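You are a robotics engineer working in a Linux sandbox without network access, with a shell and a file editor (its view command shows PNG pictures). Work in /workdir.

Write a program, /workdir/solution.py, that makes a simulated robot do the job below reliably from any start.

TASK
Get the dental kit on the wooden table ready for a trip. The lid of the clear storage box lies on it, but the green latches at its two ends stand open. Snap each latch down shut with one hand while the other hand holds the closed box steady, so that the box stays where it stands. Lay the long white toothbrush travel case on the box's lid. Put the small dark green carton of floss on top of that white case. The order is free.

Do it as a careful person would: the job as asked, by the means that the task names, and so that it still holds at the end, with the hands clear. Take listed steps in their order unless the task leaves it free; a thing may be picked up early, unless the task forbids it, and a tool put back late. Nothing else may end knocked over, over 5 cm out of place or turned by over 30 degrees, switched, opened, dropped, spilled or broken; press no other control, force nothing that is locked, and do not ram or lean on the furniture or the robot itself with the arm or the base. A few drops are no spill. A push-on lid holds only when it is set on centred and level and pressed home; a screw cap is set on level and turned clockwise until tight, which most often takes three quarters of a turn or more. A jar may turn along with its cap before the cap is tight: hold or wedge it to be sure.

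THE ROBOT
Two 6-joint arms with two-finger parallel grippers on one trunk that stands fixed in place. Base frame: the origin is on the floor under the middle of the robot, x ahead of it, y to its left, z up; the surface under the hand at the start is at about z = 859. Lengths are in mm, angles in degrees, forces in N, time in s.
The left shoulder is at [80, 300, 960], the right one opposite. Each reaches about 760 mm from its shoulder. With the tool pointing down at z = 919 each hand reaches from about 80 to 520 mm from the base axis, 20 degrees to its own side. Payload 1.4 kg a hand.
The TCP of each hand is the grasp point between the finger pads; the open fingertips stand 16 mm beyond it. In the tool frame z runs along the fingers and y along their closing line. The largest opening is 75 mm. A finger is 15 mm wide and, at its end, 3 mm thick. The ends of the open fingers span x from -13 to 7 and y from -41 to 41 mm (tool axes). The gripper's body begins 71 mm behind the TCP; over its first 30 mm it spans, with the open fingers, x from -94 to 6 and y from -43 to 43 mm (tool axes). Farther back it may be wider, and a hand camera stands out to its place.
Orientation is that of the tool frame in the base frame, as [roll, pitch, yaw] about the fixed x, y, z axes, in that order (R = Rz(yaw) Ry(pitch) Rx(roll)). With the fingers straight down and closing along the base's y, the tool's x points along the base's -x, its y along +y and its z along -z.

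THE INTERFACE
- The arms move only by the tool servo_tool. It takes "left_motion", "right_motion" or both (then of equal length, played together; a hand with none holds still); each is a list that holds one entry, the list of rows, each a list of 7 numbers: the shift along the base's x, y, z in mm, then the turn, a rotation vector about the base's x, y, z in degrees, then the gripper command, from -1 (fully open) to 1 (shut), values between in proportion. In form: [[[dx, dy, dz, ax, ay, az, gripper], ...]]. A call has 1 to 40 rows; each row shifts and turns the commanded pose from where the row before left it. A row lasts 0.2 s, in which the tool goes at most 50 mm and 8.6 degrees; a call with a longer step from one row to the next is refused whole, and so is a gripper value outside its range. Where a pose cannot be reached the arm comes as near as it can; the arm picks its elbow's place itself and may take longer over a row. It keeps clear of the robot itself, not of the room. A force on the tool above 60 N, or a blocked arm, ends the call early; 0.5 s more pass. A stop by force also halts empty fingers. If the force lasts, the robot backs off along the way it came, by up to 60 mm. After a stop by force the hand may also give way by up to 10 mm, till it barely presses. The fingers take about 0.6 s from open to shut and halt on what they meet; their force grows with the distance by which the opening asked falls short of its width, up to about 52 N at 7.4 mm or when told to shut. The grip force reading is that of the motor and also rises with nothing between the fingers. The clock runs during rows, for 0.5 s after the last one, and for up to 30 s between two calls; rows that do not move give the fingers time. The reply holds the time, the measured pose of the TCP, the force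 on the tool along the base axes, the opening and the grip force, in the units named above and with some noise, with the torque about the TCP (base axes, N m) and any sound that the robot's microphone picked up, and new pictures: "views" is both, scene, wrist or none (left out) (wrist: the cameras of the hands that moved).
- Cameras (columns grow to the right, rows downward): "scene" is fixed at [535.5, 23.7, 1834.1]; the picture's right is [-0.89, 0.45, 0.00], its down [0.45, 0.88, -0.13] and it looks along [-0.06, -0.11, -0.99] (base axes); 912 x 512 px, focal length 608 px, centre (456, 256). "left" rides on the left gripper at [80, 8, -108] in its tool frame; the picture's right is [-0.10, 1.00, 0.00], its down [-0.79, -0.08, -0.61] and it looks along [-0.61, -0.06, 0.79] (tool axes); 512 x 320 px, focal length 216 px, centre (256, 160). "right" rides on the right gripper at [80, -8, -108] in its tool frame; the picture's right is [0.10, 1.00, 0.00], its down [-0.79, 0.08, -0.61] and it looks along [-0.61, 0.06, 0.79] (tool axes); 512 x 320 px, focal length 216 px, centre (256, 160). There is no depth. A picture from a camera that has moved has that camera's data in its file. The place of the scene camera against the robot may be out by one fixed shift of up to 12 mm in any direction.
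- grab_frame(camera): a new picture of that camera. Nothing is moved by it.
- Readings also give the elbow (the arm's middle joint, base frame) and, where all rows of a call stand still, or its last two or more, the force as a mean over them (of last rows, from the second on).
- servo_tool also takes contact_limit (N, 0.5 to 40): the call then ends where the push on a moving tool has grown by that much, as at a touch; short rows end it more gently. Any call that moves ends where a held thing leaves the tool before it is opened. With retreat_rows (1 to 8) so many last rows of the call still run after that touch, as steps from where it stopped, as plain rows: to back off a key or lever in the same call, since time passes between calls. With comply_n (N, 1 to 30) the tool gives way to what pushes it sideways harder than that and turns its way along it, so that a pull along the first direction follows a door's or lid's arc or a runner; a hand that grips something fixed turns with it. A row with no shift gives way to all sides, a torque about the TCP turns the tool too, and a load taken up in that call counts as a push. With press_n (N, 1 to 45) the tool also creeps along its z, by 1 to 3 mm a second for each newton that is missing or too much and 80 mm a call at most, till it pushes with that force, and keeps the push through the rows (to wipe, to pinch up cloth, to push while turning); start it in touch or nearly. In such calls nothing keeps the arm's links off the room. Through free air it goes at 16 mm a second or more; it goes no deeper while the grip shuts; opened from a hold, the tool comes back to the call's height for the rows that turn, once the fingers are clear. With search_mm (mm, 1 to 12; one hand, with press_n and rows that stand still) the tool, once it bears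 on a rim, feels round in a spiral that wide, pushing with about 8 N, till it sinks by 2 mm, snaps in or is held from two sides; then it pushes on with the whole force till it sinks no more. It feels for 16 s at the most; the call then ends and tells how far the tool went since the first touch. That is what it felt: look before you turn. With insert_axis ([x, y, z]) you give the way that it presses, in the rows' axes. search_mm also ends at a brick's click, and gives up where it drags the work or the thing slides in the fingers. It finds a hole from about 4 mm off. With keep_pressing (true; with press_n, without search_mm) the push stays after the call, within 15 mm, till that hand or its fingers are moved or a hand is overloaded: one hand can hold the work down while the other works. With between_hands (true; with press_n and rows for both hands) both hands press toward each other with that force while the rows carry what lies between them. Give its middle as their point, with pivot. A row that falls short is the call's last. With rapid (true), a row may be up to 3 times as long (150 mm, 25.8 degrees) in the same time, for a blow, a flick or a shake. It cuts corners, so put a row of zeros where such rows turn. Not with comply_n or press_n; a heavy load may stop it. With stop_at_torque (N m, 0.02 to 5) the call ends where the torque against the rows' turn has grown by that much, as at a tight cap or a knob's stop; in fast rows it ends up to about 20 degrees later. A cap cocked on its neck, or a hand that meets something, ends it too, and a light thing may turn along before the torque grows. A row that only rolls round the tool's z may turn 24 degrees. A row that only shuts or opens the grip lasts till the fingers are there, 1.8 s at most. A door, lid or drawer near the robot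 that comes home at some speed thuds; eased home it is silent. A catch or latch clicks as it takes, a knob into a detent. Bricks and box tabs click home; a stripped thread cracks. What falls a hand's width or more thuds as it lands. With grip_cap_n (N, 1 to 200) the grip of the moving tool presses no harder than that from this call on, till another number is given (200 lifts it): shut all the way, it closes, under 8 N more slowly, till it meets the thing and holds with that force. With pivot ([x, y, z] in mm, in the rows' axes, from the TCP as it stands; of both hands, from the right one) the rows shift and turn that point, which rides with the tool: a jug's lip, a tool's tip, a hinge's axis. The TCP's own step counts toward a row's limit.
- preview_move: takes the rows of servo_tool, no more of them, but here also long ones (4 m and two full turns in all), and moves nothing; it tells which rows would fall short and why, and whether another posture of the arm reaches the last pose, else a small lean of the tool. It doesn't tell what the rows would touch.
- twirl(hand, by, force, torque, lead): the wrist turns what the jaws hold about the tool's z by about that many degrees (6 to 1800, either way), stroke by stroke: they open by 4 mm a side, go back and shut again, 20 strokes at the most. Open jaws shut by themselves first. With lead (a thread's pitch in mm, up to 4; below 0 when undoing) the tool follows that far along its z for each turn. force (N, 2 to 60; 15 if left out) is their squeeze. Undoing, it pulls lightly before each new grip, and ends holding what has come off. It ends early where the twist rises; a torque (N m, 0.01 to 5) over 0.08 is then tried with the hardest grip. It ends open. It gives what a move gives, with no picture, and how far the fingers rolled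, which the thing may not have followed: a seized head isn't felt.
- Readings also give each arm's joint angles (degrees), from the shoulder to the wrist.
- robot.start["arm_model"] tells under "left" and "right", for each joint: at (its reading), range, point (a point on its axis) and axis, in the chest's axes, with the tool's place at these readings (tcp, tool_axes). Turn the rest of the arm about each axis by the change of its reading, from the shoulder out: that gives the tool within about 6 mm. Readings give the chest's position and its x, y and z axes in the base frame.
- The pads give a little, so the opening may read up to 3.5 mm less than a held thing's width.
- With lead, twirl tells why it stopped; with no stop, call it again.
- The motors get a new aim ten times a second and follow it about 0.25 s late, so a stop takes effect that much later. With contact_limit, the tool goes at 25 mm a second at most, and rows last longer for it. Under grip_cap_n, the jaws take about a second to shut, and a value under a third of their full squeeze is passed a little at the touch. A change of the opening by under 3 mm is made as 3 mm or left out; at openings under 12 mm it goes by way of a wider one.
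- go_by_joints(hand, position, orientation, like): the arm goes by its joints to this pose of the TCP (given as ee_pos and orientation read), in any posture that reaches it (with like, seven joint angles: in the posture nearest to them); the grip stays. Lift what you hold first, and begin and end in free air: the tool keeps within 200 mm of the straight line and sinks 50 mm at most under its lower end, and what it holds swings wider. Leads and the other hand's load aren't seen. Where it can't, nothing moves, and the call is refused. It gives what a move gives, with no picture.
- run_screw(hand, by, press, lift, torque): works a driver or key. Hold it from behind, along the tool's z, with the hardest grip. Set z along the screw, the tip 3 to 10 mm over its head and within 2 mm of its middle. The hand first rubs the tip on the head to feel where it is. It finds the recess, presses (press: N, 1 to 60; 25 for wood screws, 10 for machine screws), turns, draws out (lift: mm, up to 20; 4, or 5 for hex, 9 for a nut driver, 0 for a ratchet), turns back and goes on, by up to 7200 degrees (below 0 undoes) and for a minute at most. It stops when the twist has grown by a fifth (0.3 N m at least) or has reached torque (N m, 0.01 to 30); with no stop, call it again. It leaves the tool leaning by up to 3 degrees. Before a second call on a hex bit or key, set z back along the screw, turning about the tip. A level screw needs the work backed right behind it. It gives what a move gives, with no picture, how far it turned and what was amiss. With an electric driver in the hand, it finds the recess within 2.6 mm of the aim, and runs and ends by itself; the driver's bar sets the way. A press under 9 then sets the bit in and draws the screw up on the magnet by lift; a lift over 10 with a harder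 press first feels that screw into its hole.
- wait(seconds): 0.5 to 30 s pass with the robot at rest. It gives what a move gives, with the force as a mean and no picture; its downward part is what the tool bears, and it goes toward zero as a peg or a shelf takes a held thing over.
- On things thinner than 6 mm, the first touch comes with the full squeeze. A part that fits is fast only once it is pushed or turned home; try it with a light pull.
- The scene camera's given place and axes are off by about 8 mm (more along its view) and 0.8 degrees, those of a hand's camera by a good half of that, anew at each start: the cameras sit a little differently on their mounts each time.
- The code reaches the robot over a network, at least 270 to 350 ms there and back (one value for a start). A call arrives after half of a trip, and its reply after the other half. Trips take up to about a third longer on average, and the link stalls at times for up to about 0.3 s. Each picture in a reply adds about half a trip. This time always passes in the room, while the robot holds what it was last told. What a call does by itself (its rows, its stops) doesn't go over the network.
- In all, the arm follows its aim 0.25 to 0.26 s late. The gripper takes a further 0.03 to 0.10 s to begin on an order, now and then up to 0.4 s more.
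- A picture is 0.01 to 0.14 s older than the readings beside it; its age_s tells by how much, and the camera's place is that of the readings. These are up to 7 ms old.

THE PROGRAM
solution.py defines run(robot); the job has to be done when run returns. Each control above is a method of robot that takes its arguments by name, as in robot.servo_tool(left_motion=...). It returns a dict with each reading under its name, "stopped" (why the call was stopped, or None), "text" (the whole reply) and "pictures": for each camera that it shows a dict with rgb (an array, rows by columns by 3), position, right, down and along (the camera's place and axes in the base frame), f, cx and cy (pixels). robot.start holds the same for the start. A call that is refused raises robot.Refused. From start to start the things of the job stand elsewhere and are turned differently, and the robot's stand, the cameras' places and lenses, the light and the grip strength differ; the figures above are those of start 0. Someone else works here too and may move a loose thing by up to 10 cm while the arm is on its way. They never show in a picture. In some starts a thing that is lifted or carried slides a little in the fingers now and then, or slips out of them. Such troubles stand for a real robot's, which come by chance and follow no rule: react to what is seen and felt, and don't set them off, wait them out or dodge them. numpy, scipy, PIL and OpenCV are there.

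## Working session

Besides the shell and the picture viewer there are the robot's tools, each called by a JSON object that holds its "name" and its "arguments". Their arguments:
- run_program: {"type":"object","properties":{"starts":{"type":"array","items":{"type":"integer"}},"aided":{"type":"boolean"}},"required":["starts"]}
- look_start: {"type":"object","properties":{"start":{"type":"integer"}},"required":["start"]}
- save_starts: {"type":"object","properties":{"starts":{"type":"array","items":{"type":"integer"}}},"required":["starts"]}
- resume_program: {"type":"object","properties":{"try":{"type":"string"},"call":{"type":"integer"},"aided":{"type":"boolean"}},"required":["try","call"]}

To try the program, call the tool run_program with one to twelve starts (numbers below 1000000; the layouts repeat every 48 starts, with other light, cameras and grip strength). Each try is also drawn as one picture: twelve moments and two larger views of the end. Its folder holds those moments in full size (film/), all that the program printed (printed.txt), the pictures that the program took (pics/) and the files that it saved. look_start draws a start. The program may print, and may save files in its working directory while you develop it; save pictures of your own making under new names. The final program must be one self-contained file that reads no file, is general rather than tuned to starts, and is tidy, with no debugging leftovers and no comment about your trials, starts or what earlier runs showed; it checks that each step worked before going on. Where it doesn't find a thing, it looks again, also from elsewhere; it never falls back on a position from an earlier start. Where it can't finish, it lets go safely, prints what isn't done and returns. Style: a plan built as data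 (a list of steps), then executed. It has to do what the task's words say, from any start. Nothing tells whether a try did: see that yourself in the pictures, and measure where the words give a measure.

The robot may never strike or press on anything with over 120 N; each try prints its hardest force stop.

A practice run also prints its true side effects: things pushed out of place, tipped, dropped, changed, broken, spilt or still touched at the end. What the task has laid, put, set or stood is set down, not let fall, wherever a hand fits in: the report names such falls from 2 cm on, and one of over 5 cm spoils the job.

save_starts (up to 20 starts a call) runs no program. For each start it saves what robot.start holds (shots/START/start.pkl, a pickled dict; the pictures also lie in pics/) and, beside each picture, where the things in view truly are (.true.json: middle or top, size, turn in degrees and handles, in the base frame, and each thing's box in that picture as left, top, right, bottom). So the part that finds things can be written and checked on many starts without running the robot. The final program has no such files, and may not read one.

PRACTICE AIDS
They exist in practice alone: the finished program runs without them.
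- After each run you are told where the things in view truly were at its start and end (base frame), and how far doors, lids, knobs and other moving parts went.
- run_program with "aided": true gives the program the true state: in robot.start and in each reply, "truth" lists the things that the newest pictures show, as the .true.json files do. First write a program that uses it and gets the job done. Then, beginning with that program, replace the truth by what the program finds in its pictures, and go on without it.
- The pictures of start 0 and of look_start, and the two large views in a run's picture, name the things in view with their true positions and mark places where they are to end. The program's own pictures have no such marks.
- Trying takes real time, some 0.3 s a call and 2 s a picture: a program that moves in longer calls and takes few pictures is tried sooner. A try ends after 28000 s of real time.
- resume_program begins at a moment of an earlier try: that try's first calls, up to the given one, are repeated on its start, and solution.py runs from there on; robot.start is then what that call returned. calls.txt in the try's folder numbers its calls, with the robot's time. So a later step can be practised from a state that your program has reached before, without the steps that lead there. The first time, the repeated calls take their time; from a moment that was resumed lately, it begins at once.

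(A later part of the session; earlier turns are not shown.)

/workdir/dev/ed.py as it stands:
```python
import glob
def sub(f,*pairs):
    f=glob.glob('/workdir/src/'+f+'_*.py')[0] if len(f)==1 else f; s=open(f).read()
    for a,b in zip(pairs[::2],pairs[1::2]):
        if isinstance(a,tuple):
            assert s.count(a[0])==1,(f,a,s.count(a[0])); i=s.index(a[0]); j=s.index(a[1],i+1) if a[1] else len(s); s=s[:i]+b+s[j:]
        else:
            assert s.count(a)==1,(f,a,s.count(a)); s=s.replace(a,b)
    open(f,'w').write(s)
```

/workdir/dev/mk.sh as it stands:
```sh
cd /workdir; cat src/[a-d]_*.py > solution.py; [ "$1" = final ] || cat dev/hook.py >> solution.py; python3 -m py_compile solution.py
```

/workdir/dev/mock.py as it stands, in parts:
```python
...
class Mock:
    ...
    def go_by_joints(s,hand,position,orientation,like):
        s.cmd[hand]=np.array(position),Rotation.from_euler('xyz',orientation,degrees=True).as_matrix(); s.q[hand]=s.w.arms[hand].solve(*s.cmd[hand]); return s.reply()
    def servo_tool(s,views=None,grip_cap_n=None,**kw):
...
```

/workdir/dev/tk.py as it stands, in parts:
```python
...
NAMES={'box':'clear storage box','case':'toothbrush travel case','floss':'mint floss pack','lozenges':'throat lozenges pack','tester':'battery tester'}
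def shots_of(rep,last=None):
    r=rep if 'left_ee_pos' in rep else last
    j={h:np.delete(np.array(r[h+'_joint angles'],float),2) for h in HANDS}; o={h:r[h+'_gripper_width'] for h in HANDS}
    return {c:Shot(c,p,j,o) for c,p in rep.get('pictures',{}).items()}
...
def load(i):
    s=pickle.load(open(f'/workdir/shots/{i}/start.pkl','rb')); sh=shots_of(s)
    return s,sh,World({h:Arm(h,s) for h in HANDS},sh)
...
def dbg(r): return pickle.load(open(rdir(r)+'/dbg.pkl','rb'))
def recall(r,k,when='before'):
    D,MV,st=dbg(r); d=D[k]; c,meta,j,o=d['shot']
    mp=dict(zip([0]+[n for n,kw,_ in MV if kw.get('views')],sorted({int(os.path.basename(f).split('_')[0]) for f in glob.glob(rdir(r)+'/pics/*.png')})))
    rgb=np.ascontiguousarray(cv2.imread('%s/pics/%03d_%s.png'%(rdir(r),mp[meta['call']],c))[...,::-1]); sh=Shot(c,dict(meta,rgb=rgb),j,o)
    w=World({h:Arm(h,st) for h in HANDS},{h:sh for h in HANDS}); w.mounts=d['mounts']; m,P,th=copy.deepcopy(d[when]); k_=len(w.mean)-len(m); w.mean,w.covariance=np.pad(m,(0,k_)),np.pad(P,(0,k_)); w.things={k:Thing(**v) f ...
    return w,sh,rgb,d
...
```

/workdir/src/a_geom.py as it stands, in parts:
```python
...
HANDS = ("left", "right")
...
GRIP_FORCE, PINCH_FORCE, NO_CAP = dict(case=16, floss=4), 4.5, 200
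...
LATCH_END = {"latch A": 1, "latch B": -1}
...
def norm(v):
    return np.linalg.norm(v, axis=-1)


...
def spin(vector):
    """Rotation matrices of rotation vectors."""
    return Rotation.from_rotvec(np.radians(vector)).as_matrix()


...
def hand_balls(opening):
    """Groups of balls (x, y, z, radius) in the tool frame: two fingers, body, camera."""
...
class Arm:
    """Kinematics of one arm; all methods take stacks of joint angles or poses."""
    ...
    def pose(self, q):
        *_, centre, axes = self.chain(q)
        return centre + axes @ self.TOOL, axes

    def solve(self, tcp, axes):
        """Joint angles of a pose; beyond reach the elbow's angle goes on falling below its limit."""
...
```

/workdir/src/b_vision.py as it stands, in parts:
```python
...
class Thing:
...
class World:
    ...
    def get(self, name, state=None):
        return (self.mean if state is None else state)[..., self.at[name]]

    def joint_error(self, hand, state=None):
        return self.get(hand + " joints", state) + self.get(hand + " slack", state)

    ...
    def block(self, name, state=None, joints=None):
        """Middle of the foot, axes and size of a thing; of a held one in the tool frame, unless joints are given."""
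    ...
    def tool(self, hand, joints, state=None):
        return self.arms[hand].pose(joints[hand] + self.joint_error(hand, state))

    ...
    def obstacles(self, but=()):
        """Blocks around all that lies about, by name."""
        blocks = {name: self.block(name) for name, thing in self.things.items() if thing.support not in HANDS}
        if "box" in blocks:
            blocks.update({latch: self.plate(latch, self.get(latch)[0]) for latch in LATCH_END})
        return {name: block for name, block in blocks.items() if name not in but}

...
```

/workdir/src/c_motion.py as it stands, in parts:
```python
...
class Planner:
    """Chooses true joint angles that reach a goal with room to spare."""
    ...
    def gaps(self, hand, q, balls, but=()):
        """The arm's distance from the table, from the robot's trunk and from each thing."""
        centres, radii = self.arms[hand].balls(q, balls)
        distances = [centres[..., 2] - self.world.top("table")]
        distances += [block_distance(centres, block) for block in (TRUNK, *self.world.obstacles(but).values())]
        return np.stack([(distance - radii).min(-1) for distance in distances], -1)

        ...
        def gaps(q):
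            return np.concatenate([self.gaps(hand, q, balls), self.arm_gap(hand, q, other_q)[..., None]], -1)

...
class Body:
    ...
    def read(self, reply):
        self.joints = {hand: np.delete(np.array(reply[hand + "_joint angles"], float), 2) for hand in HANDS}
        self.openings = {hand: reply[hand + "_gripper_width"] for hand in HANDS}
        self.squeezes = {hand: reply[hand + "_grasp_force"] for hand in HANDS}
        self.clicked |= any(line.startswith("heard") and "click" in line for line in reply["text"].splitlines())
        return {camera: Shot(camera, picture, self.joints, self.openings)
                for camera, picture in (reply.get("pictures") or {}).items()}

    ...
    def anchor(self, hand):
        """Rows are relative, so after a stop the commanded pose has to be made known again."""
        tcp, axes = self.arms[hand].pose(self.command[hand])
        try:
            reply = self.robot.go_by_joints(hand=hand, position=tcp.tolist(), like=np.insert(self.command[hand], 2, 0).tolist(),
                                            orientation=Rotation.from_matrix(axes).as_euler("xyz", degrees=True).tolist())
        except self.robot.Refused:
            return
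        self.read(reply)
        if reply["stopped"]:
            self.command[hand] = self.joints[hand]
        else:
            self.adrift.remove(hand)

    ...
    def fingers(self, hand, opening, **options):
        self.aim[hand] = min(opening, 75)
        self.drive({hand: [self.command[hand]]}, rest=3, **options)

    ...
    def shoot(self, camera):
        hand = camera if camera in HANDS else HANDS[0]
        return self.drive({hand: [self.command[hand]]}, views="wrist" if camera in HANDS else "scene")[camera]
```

View /workdir/dev/z.png

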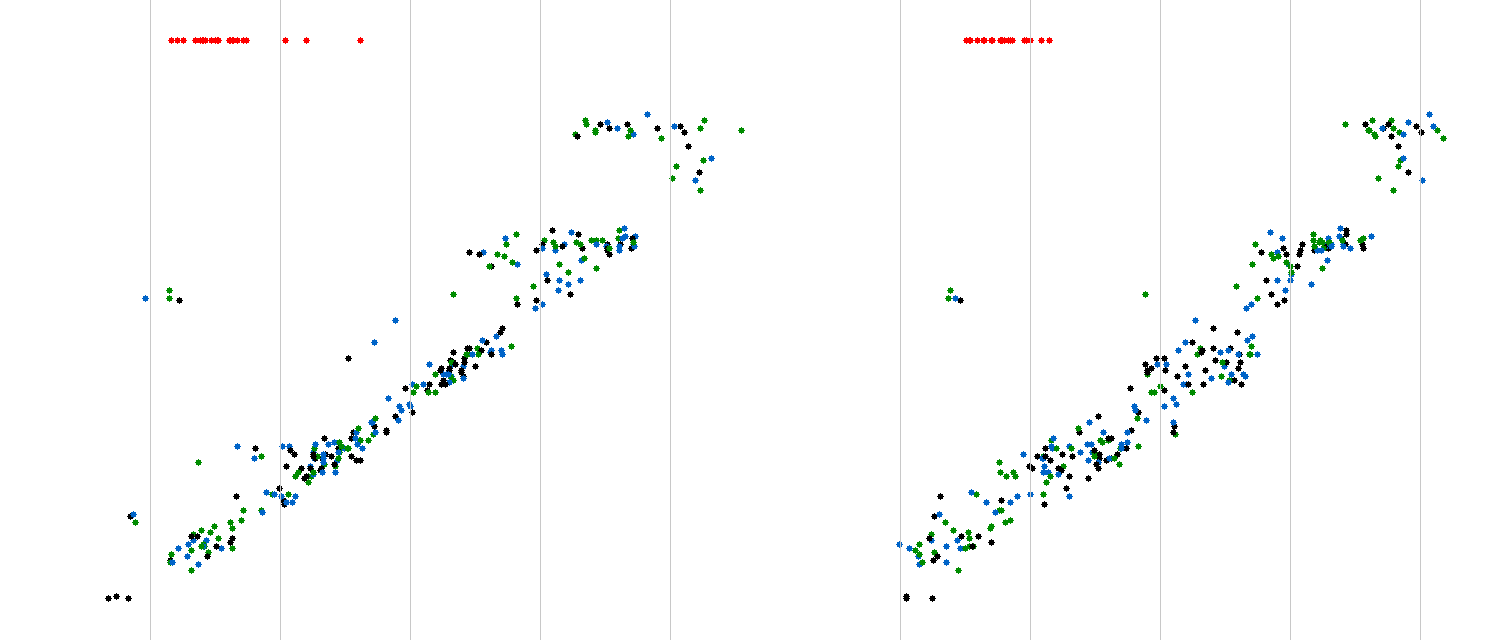

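```bash
cd /workdir/dev && cat > t80.py <<'E'
from tk import *
R=[]
for f in sorted(glob.glob('../runs/0[3-9]*/dbg.pkl')):
    run=f.split('/')[2].replace('_start',':')
    if int(run[:3])<33: continue
    D,MV,S=dbg(run)
    ks=[k for k,d in enumerate(D) if d['before'][2].get('floss',{}).get('support') in HANDS]
    if not ks: continue
    k=ks[0]-1; w,sh,rgb,d=recall(run,k,'after'); h=sh.camera
    if h=='scene': continue
    o,A,s=w.block('floss'); y=w.tool(h,sh.joints)[1][:,1]; sq=abs(y@A); j=sq.argmax(); n0=d['shot'][1]['call']
    r=next(r for n,kw,r in MV if n>n0 and r[h+'_grasp_force']>3); W=r[h+'_gripper_width']+r[h+'_grasp_force']*.05
    R.append((run,j,np.degrees(np.arccos(sq.max())),*s,W,*sorted(d['truth'][NAMES['floss']]['size'])))
pickle.dump(R,open('fl.pkl','wb'))
E
python3 t80.py; python3 - <<'E'
import pickle,numpy as np
np.set_printoptions(suppress=True,precision=1,linewidth=200)
R=pickle.load(open('/workdir/dev/fl.pkl','rb')); names=np.array([r[0] for r in R]); M=np.array([r[1:] for r in R]); ok=(M[:,1]<4)&(M[:,5]>26); M=M[ok]; names=names[ok]
j=M[:,0].astype(int); s=M[:,2:5]; W=M[:,5]; T=M[:,[7,8,6]]; i=np.arange(len(j))
print(len(j),'skew',np.percentile(M[:,1],[50,90]),'true',T.mean(0),T.std(0),np.corrcoef(T.T).round(2)); print('bel-true',(s-T).mean(0).round(2),(s-T).std(0).round(2))
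e=W-s[i,j]
for q in(0,1): print('side',q,(j==q).sum(),e[j==q].mean().round(2),e[j==q].std().round(2),np.sort(e[j==q]),'W-true',(W-T[i,j])[j==q].mean().round(2),(W-T[i,j])[j==q].std().round(2))
q=j==0; A=np.c_[s[q]-s[q].mean(0),np.ones(q.sum())]; c=np.linalg.lstsq(A,W[q],rcond=None)[0]; print(list(c.round(2)),(W[q]-A@c).std().round(2)); print(names[np.argsort(e)[[0,1,2,-3,-2,-1]]])
E
```

```text
41 skew [0.6 1.1] true [29.  44.1 19.3] [0.6 0.8 0.5] [[ 1.   0.9 -0.1]
 [ 0.9  1.  -0. ]
 [-0.1 -0.   1. ]]
bel-true [-0.8 -0.7 -0.4] [0.5 0.5 0.4]
side 0 23 0.29 0.55 [-1.2 -1.2 -0.2  0.   0.1  0.1  0.2  0.3  0.3  0.3  0.3  0.4  0.5  0.5  0.5  0.5  0.5  0.6  0.6  0.7  0.9  1.   1.1] W-true -0.49 0.5
side 1 18 0.06 1.42 [-5.6 -0.2 -0.1 -0.  -0.   0.   0.1  0.2  0.3  0.3  0.3  0.5  0.6  0.7  0.8  0.8  1.1  1.2] W-true -0.52 1.29
[np.float64(0.6), np.float64(0.11), np.float64(-0.18), np.float64(28.38)] 0.53
['040:80' '034:106' '039:111' '034:98' '039:99' '034:103']
```

```bash
cd /workdir/dev && cat > e5.py <<'E'
from ed import sub
sub('c',('''        """Close the fingers on a frail thing''','''    def shoot('''),
'''        """Close the fingers to a little under a frail thing's width, so that they just hold it.
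        They are exact only in moves of several whole millimetres."""
        for opening in (width - 1.7, width - 3.5):
            self.fingers(hand, self.openings[hand] - round(self.openings[hand] - opening) + 0.1)
            if self.squeezes[hand] > PINCH_FORCE:
                return
            self.fingers(hand, width + 8)

''')
E
python3 e5.py; sh mk.sh; cat > t81.py <<'E'
from tk import *
for run in sys.argv[1:]:
    D,MV,S=dbg(run); last=None; o=[]
    for d in D:
        t=d['truth'][NAMES['box']]; v=(*t['centre'][:2],t['yaw'])
        if v!=last: o.append('#%d %s'%(d['shot'][1]['call'],np.array(v).astype(int))); last=v
    print(run,*o)
E
python3 t81.py 056:105 056:153 055:105 055:57 039:105 039:57 034:105; for r in 105 153; do awk '/^shut_latch/{f=1} /^put/{f=0} f' ../runs/056_start$r/log.txt | grep -v observe | tr -s ' ' | cut -c1-100; done
```

```text
056:105 #0 [ 516   36 -123] #60 [ 504   36 -127]
056:153 #0 [ 516   36 -123] #40 [ 517   36 -123] #60 [ 504   37 -128] #77 [ 504   37 -127]
055:105 #0 [ 516   36 -123] #61 [ 511   35 -125]
055:57 #0 [ 516   36 -123] #43 [ 517   35 -123] #64 [ 513   36 -124]
039:105 #0 [ 516   36 -123] #60 [ 510   36 -125]
039:57 #0 [ 516   36 -123] #41 [ 517   35 -123] #63 [ 506   36 -126] #96 [ 507   36 -126]
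034:105 #0 [ 516   36 -123] #39 [ 521   35 -124] #60 [ 514   34 -126]
shut_latch ('latch A',) #15 cpu 5
 plan latch A left right 0 [-31.5 -33.3 87.8 0.9] [ 35.5 -0.7 -47.2 -16. -103.7]
 go left #22 err [-1.5 -0. -1.3] F [-0.1 0.8 1.5]
 go right #24 err [-0.8 0.2 3. ] F [7.7 2.7 3.8]
 go left #27 err [-0.7 0.5 -3. ] F [-2.7 -0.4 -1.8]
 go left #28 err [ 0.7 -2.1 1. ] F [1.6 0.6 2. ]
 go left #29 err [-3.1 1.1 -4.6] F [-3.8 2. 0.5]
 push #30 [ 1.6 8.2 -27.1] [0 4 0] [-20.1 -99.2 -7.3] [-2 2 24]
 #31 None ['heard: click']
 push #31 [ 2.9 4.8 -28. ] [-2 1 -4] [-19.8 -98.3 -5.1] [ 2 -1 26]
 go left #33 err [ 0.3 -0.1 1.5] F [ 3.5 -1.5 -0.9]
 go left #34 err [-0.3 0.5 1. ] F [-0.1 0.9 -4.1]
 go right #35 err [-1. 0.2 1.1] F [-7.4 -2.6 -1.3]
shut_latch ('latch B',) #35 cpu 12
 plan latch B right left 0 [ 54.9 -23.6 -41.2 9.3] [ -5.1 -17.7 81.8 9.5 -172.6]
 go right #42 err [ -1.4 0.9 -15.6] F [8. 0.5 0.3]
 go left #44 err [-0.4 -0.1 -1.5] F [ 3.6 -1. 3.9]
 go right #47 err [0.5 0.9 3.1] F [-2.6 -0.1 -1.2]
 go right #48 err [ 2.4 -0.5 14.1] F [6.6 1.4 1.8]
 go right #50 err [ 3.8 -2.7 -8. ] F [15.5 1.8 -3.1]
 push #51 [ 9. 5.5 -30.9] [0 8 1] [ 8.6 -181. -8.4] [-1 0 29]
 #52 None ['heard: click']
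 push #52 [ 10. 2. -32.3] [-4 12 2] [ 8.4 -181.9 -8.2] [ 1 -2 26]
 go right #54 err [-1.3 1.5 2.3] F [-9.7 0.5 0.4]
 go right #55 err [-0.9 -0.5 -5.3] F [7.2 1.5 0.4]
 go left #56 err [ 1.6 -0.8 -1.7] F [-3.9 2. -1.9]
shut_latch ('latch A',) #15 cpu 5
 plan latch A left right 0 [-31.4 -33. 88.6 1. ] [ 34.8 -0.9 -46.3 -17.1 -103.2]
 go left #22 err [-0.5 0.5 -3. ] F [0.2 1.5 1.7]
 go right #24 err [-0.4 0.7 3.1] F [7.4 2.6 2.1]
 go left #27 err [-0.9 0.1 -0.1] F [-0.7 1.1 -2. ]
 go left #28 err [ 0.3 -0. 0.5] F [ 0.1 -0.4 3.8]
 go left #29 err [-2.5 1.5 -5.1] F [-3.7 1.2 -0.3]
 push #30 [ 3.4 7.1 -27.7] [-1 4 0] [ -21.4 -101.1 -6.7] [-1 1 24]
 push #31 [ 2.6 5.5 -27.7] [ 1 1 -1] [ -20.8 -100.6 -6.9] [-4 2 23]
 #32 None ['heard: click']
 push #32 [ 3.5 2.2 -29.5] [ 0 -1 -4] [ -21.4 -101.3 -7.4] [-4 3 24]
 go left #34 err [-1.2 0. -0.9] F [ 2.4 -1.2 -0.6]
 go left #35 err [-0.2 0.4 0.8] F [ 1.8 -0.4 -1.7]
 go right #36 err [1.2 0. 1.9] F [2.4 0.1 1.3]
shut_latch ('latch B',) #36 cpu 12
 plan latch B right left 0 [ 55.2 -23.2 -41.2 8.3] [ -5.7 -17.6 81.7 8.7 -171.9]
 go right #43 err [-0.7 -0. 0.5] F [-2.7 -0.2 1.2]
 go left #45 err [ 0.7 -0.4 -1.1] F [ 1.4 -0.8 2.8]
 go right #48 err [ 0.7 -0.6 -0.7] F [ 0.8 -0.6 0.3]
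 go right #49 err [1.6 0.9 5.5] F [ 3.5 -0.2 0.3]
 go right #50 err [ 1.7 -2.1 -10.2] F [10.1 0.2 -2.6]
 push #51 [ 9.8 -2.5 -34.7] [4 1 1] [ 9.7 -184.2 -8.2] [ 1 -2 29]
 #52 None ['heard: click']
 push #52 [ 10.3 -8.4 -37.2] [ 6 -1 1] [ 9.4 -186.4 -8.6] [-1 -2 31]
 go right #54 err [ 0.2 -0.5 -0.4] F [-9.4 -0.1 0.4]
 go right #55 err [-1.1 0.6 -4.9] F [7.3 0.4 0. ]
 go left #56 err [-0.6 -0.3 -0.1] F [-4.9 2.3 -2.7]
```

```bash
cd /workdir/dev && cat > x5.py <<'E'
# x5.py RUN:START FROM TO thing : writes a solution.py that repeats the recorded calls after FROM and prints where the thing is
from tk import *
D,MV,S=dbg(sys.argv[1]); calls=[(n,{k:v for k,v in kw.items() if k!='views'}) for n,kw,r in MV if int(sys.argv[2])<n<=int(sys.argv[3])]
open('/workdir/solution.py','w').write('''CALLS=%r
def run(robot):
    for n,kw in CALLS:
        if 'hand' in kw: robot.go_by_joints(**kw); continue
        r=robot.servo_tool(views='scene',**kw); t=r['truth']; t=t.get('things',t) if isinstance(t,dict) else t
        print(n,[k[0] for k in kw],*[(x['centre'],x['yaw']) for x in t if x['name']==%r],r['stopped'] or '')
'''%(calls,NAMES[sys.argv[4]]))
E
python3 x5.py 056:105 43 60 box
```

```text
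(no output)
```

{"name": "resume_program", "arguments": {"try": "056_start105", "call": 43, "aided": true}}

```text
start 105: the program ran to its end; ended at 156 s after 17 calls; force stops 0; side effects: none; picture: runs/057_start105/film.png
truly, at the start (base frame, mm): clear storage box middle [516.0, 36.0, 892.0], turned -123.0 degrees; clear box front latch middle [400.0, 117.0, 939.0], turned to 90.0 degrees (shut 0.0, open 90.0); clear box back latch middle [638.0, -36.0, 939.0], turned to 90.0 degrees (shut 0.0, open 90.0); toothbrush travel case middle [494.0, -182.0, 873.0], turned 72.0 degrees; clear box lid middle [516.0, 36.0, 932.0], turned -123.0 degrees; mint floss pack middle [579.0, 294.0, 866.0], turned 3.0 degrees; throat lozenges pack middle [564.0, 248.0, 877.0], turned 179.0 degrees; whitening strips box middle [449.0, 61.0, 876.0], turned -123.0 degrees; guest towel middle [593.0, -449.0, 857.0], its own corners [[340.0, -286.0, 857.0], [327.0, -577.0, 860.0], [829.0, -603.0, 857.0], [842.0, -311.0, 858.0]], 100% lying open; toothbrush middle [542.0, 55.0, 899.0], turned -123.0 degrees; floss picks box middle [549.0, 14.0, 876.0], turned -123.0 degrees; rechargeable battery middle [732.0, 155.0, 867.0], turned -95.0 degrees; cotton scarf middle [617.0, 600.0, 857.0], its own corners [[369.0, 860.0, 857.0], [364.0, 363.0, 859.0], [863.0, 345.0, 857.0], [868.0, 842.0, 858.0]], 100% lying open; rechargeable battery middle [731.0, 124.0, 867.0], turned -91.0 degrees; rechargeable battery middle [730.0, 93.0, 867.0], turned -87.0 degrees; battery dish middle [730.0, 77.0, 866.0], turned -91.0 degrees
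truly, at the end (base frame, mm): clear storage box middle [503.0, 35.0, 892.0], turned -128.0 degrees; clear box front latch middle [401.0, 121.0, 920.0], turned to -0.0 degrees (shut 0.0, open 90.0); clear box back latch middle [611.0, -42.0, 920.0], turned to 0.0 degrees (shut 0.0, open 90.0); toothbrush travel case middle [494.0, -182.0, 873.0], turned 72.0 degrees; clear box lid middle [503.0, 35.0, 932.0], turned -128.0 degrees; mint floss pack middle [579.0, 294.0, 866.0], turned 3.0 degrees; floss picks box middle [535.0, 11.0, 876.0], turned -128.0 degrees; whitening strips box middle [439.0, 66.0, 876.0], turned -128.0 degrees; toothbrush middle [531.0, 52.0, 899.0], turned -128.0 degrees; battery tester middle [750.0, -153.0, 868.0], turned -99.0 degrees; guest towel middle [593.0, -449.0, 857.0], its own corners [[340.0, -286.0, 857.0], [327.0, -577.0, 860.0], [829.0, -603.0, 857.0], [842.0, -311.0, 858.0]], 100% lying open; rechargeable battery middle [728.0, 0.0, 867.0], turned -87.0 degrees; rechargeable battery middle [729.0, 31.0, 867.0], turned -91.0 degrees; throat lozenges pack middle [564.0, 248.0, 877.0], turned 179.0 degrees; rechargeable battery middle [730.0, 62.0, 867.0], turned -95.0 degrees; battery dish middle [730.0, 77.0, 866.0], turned -91.0 degrees
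truly, parts that move: clear box front latch turns from 0 (shut) to 90 (open) degrees: 90 at the start, -0 to 90 on the way, -0 at the end; clear box back latch turns from 0 (shut) to 90 (open) degrees: 90 at the start, -0 to 90 on the way, 0 at the end
44 ['l'] ([518.0, 34.0, 892.0], -123.0) 
45 ['l'] ([518.0, 34.0, 892.0], -123.0) 
46 ['l'] ([518.0, 35.0, 892.0], -123.0) 
47 ['r'] ([518.0, 35.0, 892.0], -123.0) 
48 ['r'] ([518.0, 35.0, 892.0], -123.0) 
49 ['r'] ([518.0, 35.0, 892.0], -123.0) 
50 ['r'] ([518.0, 35.0, 892.0], -123.0) 
51 ['r', 'l'] ([517.0, 35.0, 891.0], -123.0) 
52 ['r', 'l'] ([516.0, 35.0, 892.0], -123.0) 
53 ['r', 'l'] ([516.0, 36.0, 892.0], -123.0) 
54 ['r'] ([516.0, 36.0, 892.0], -123.0) 
55 ['r'] ([516.0, 36.0, 892.0], -123.0) 
56 ['l'] ([516.0, 36.0, 892.0], -123.0) 
57 ['l'] ([516.0, 36.0, 892.0], -123.0) 
58 ['r', 'g'] ([516.0, 36.0, 892.0], -123.0) 
59 ['r'] ([503.0, 35.0, 892.0], -128.0) 
60 ['r'] ([503.0, 35.0, 892.0], -128.0)
```

```bash
cd /workdir/dev && cat > t82.py <<'E'
from tk import *
# least modelled gap on all long moves
runs=[f.split('/')[2].replace('_start',':') for a in sys.argv[2:] for f in sorted(glob.glob('../runs/%s*/dbg.pkl'%a))]
for run in runs:
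    D,MV,S=dbg(run); arms={h:Arm(h,S) for h in HANDS}; cmd={h:arms[h].pose(np.delete(np.array(S[h+'_joint angles'],float),2)) for h in HANDS}; out=[]
    w=recall(run,0,'after')[0]
    for n,kw,rep in MV:
        if 'hand' in kw: cmd[kw['hand']]=np.array(kw['position']),Rotation.from_euler('xyz',kw['orientation'],degrees=True).as_matrix()
        for h in HANDS:
            rows=np.array(kw.get(h+'_motion',[[]])[0]); Q=[]
            for row in rows: cmd[h]=cmd[h][0]+row[:3],spin(row[3:6])@cmd[h][1]; Q.append(arms[h].solve(*cmd[h]))
            if len(rows) and len([k for k in kw if 'motion' in k])==1 and norm(rows[:,:3]).max()>19:
                d=[d for d in D if d['shot'][1]['call']<n][-1]; w.mean,_,th=d['after']; w.things={k:Thing(**v) for k,v in th.items()}; P=Planner(w)
                g=P.gaps(h,np.array(Q)+w.joint_error(h),P.load(h,rep[h+'_gripper_width']) if rep[h+'_grasp_force']>2 else np.vstack(hand_balls(rep[h+'_gripper_width'])),LATCH_END).min(0); names=['table','trunk',*w.obstacles(LATCH_END)]
                if g.min()<float(sys.argv[1]): out.append('#%d%s %s %.0f'%(n,h[0],names[g.argmin()],g.min()))
    if out: print(run,*out,sep=' | ')
E
python3 t82.py 9 039 040 056
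```

```text
(no output)
```

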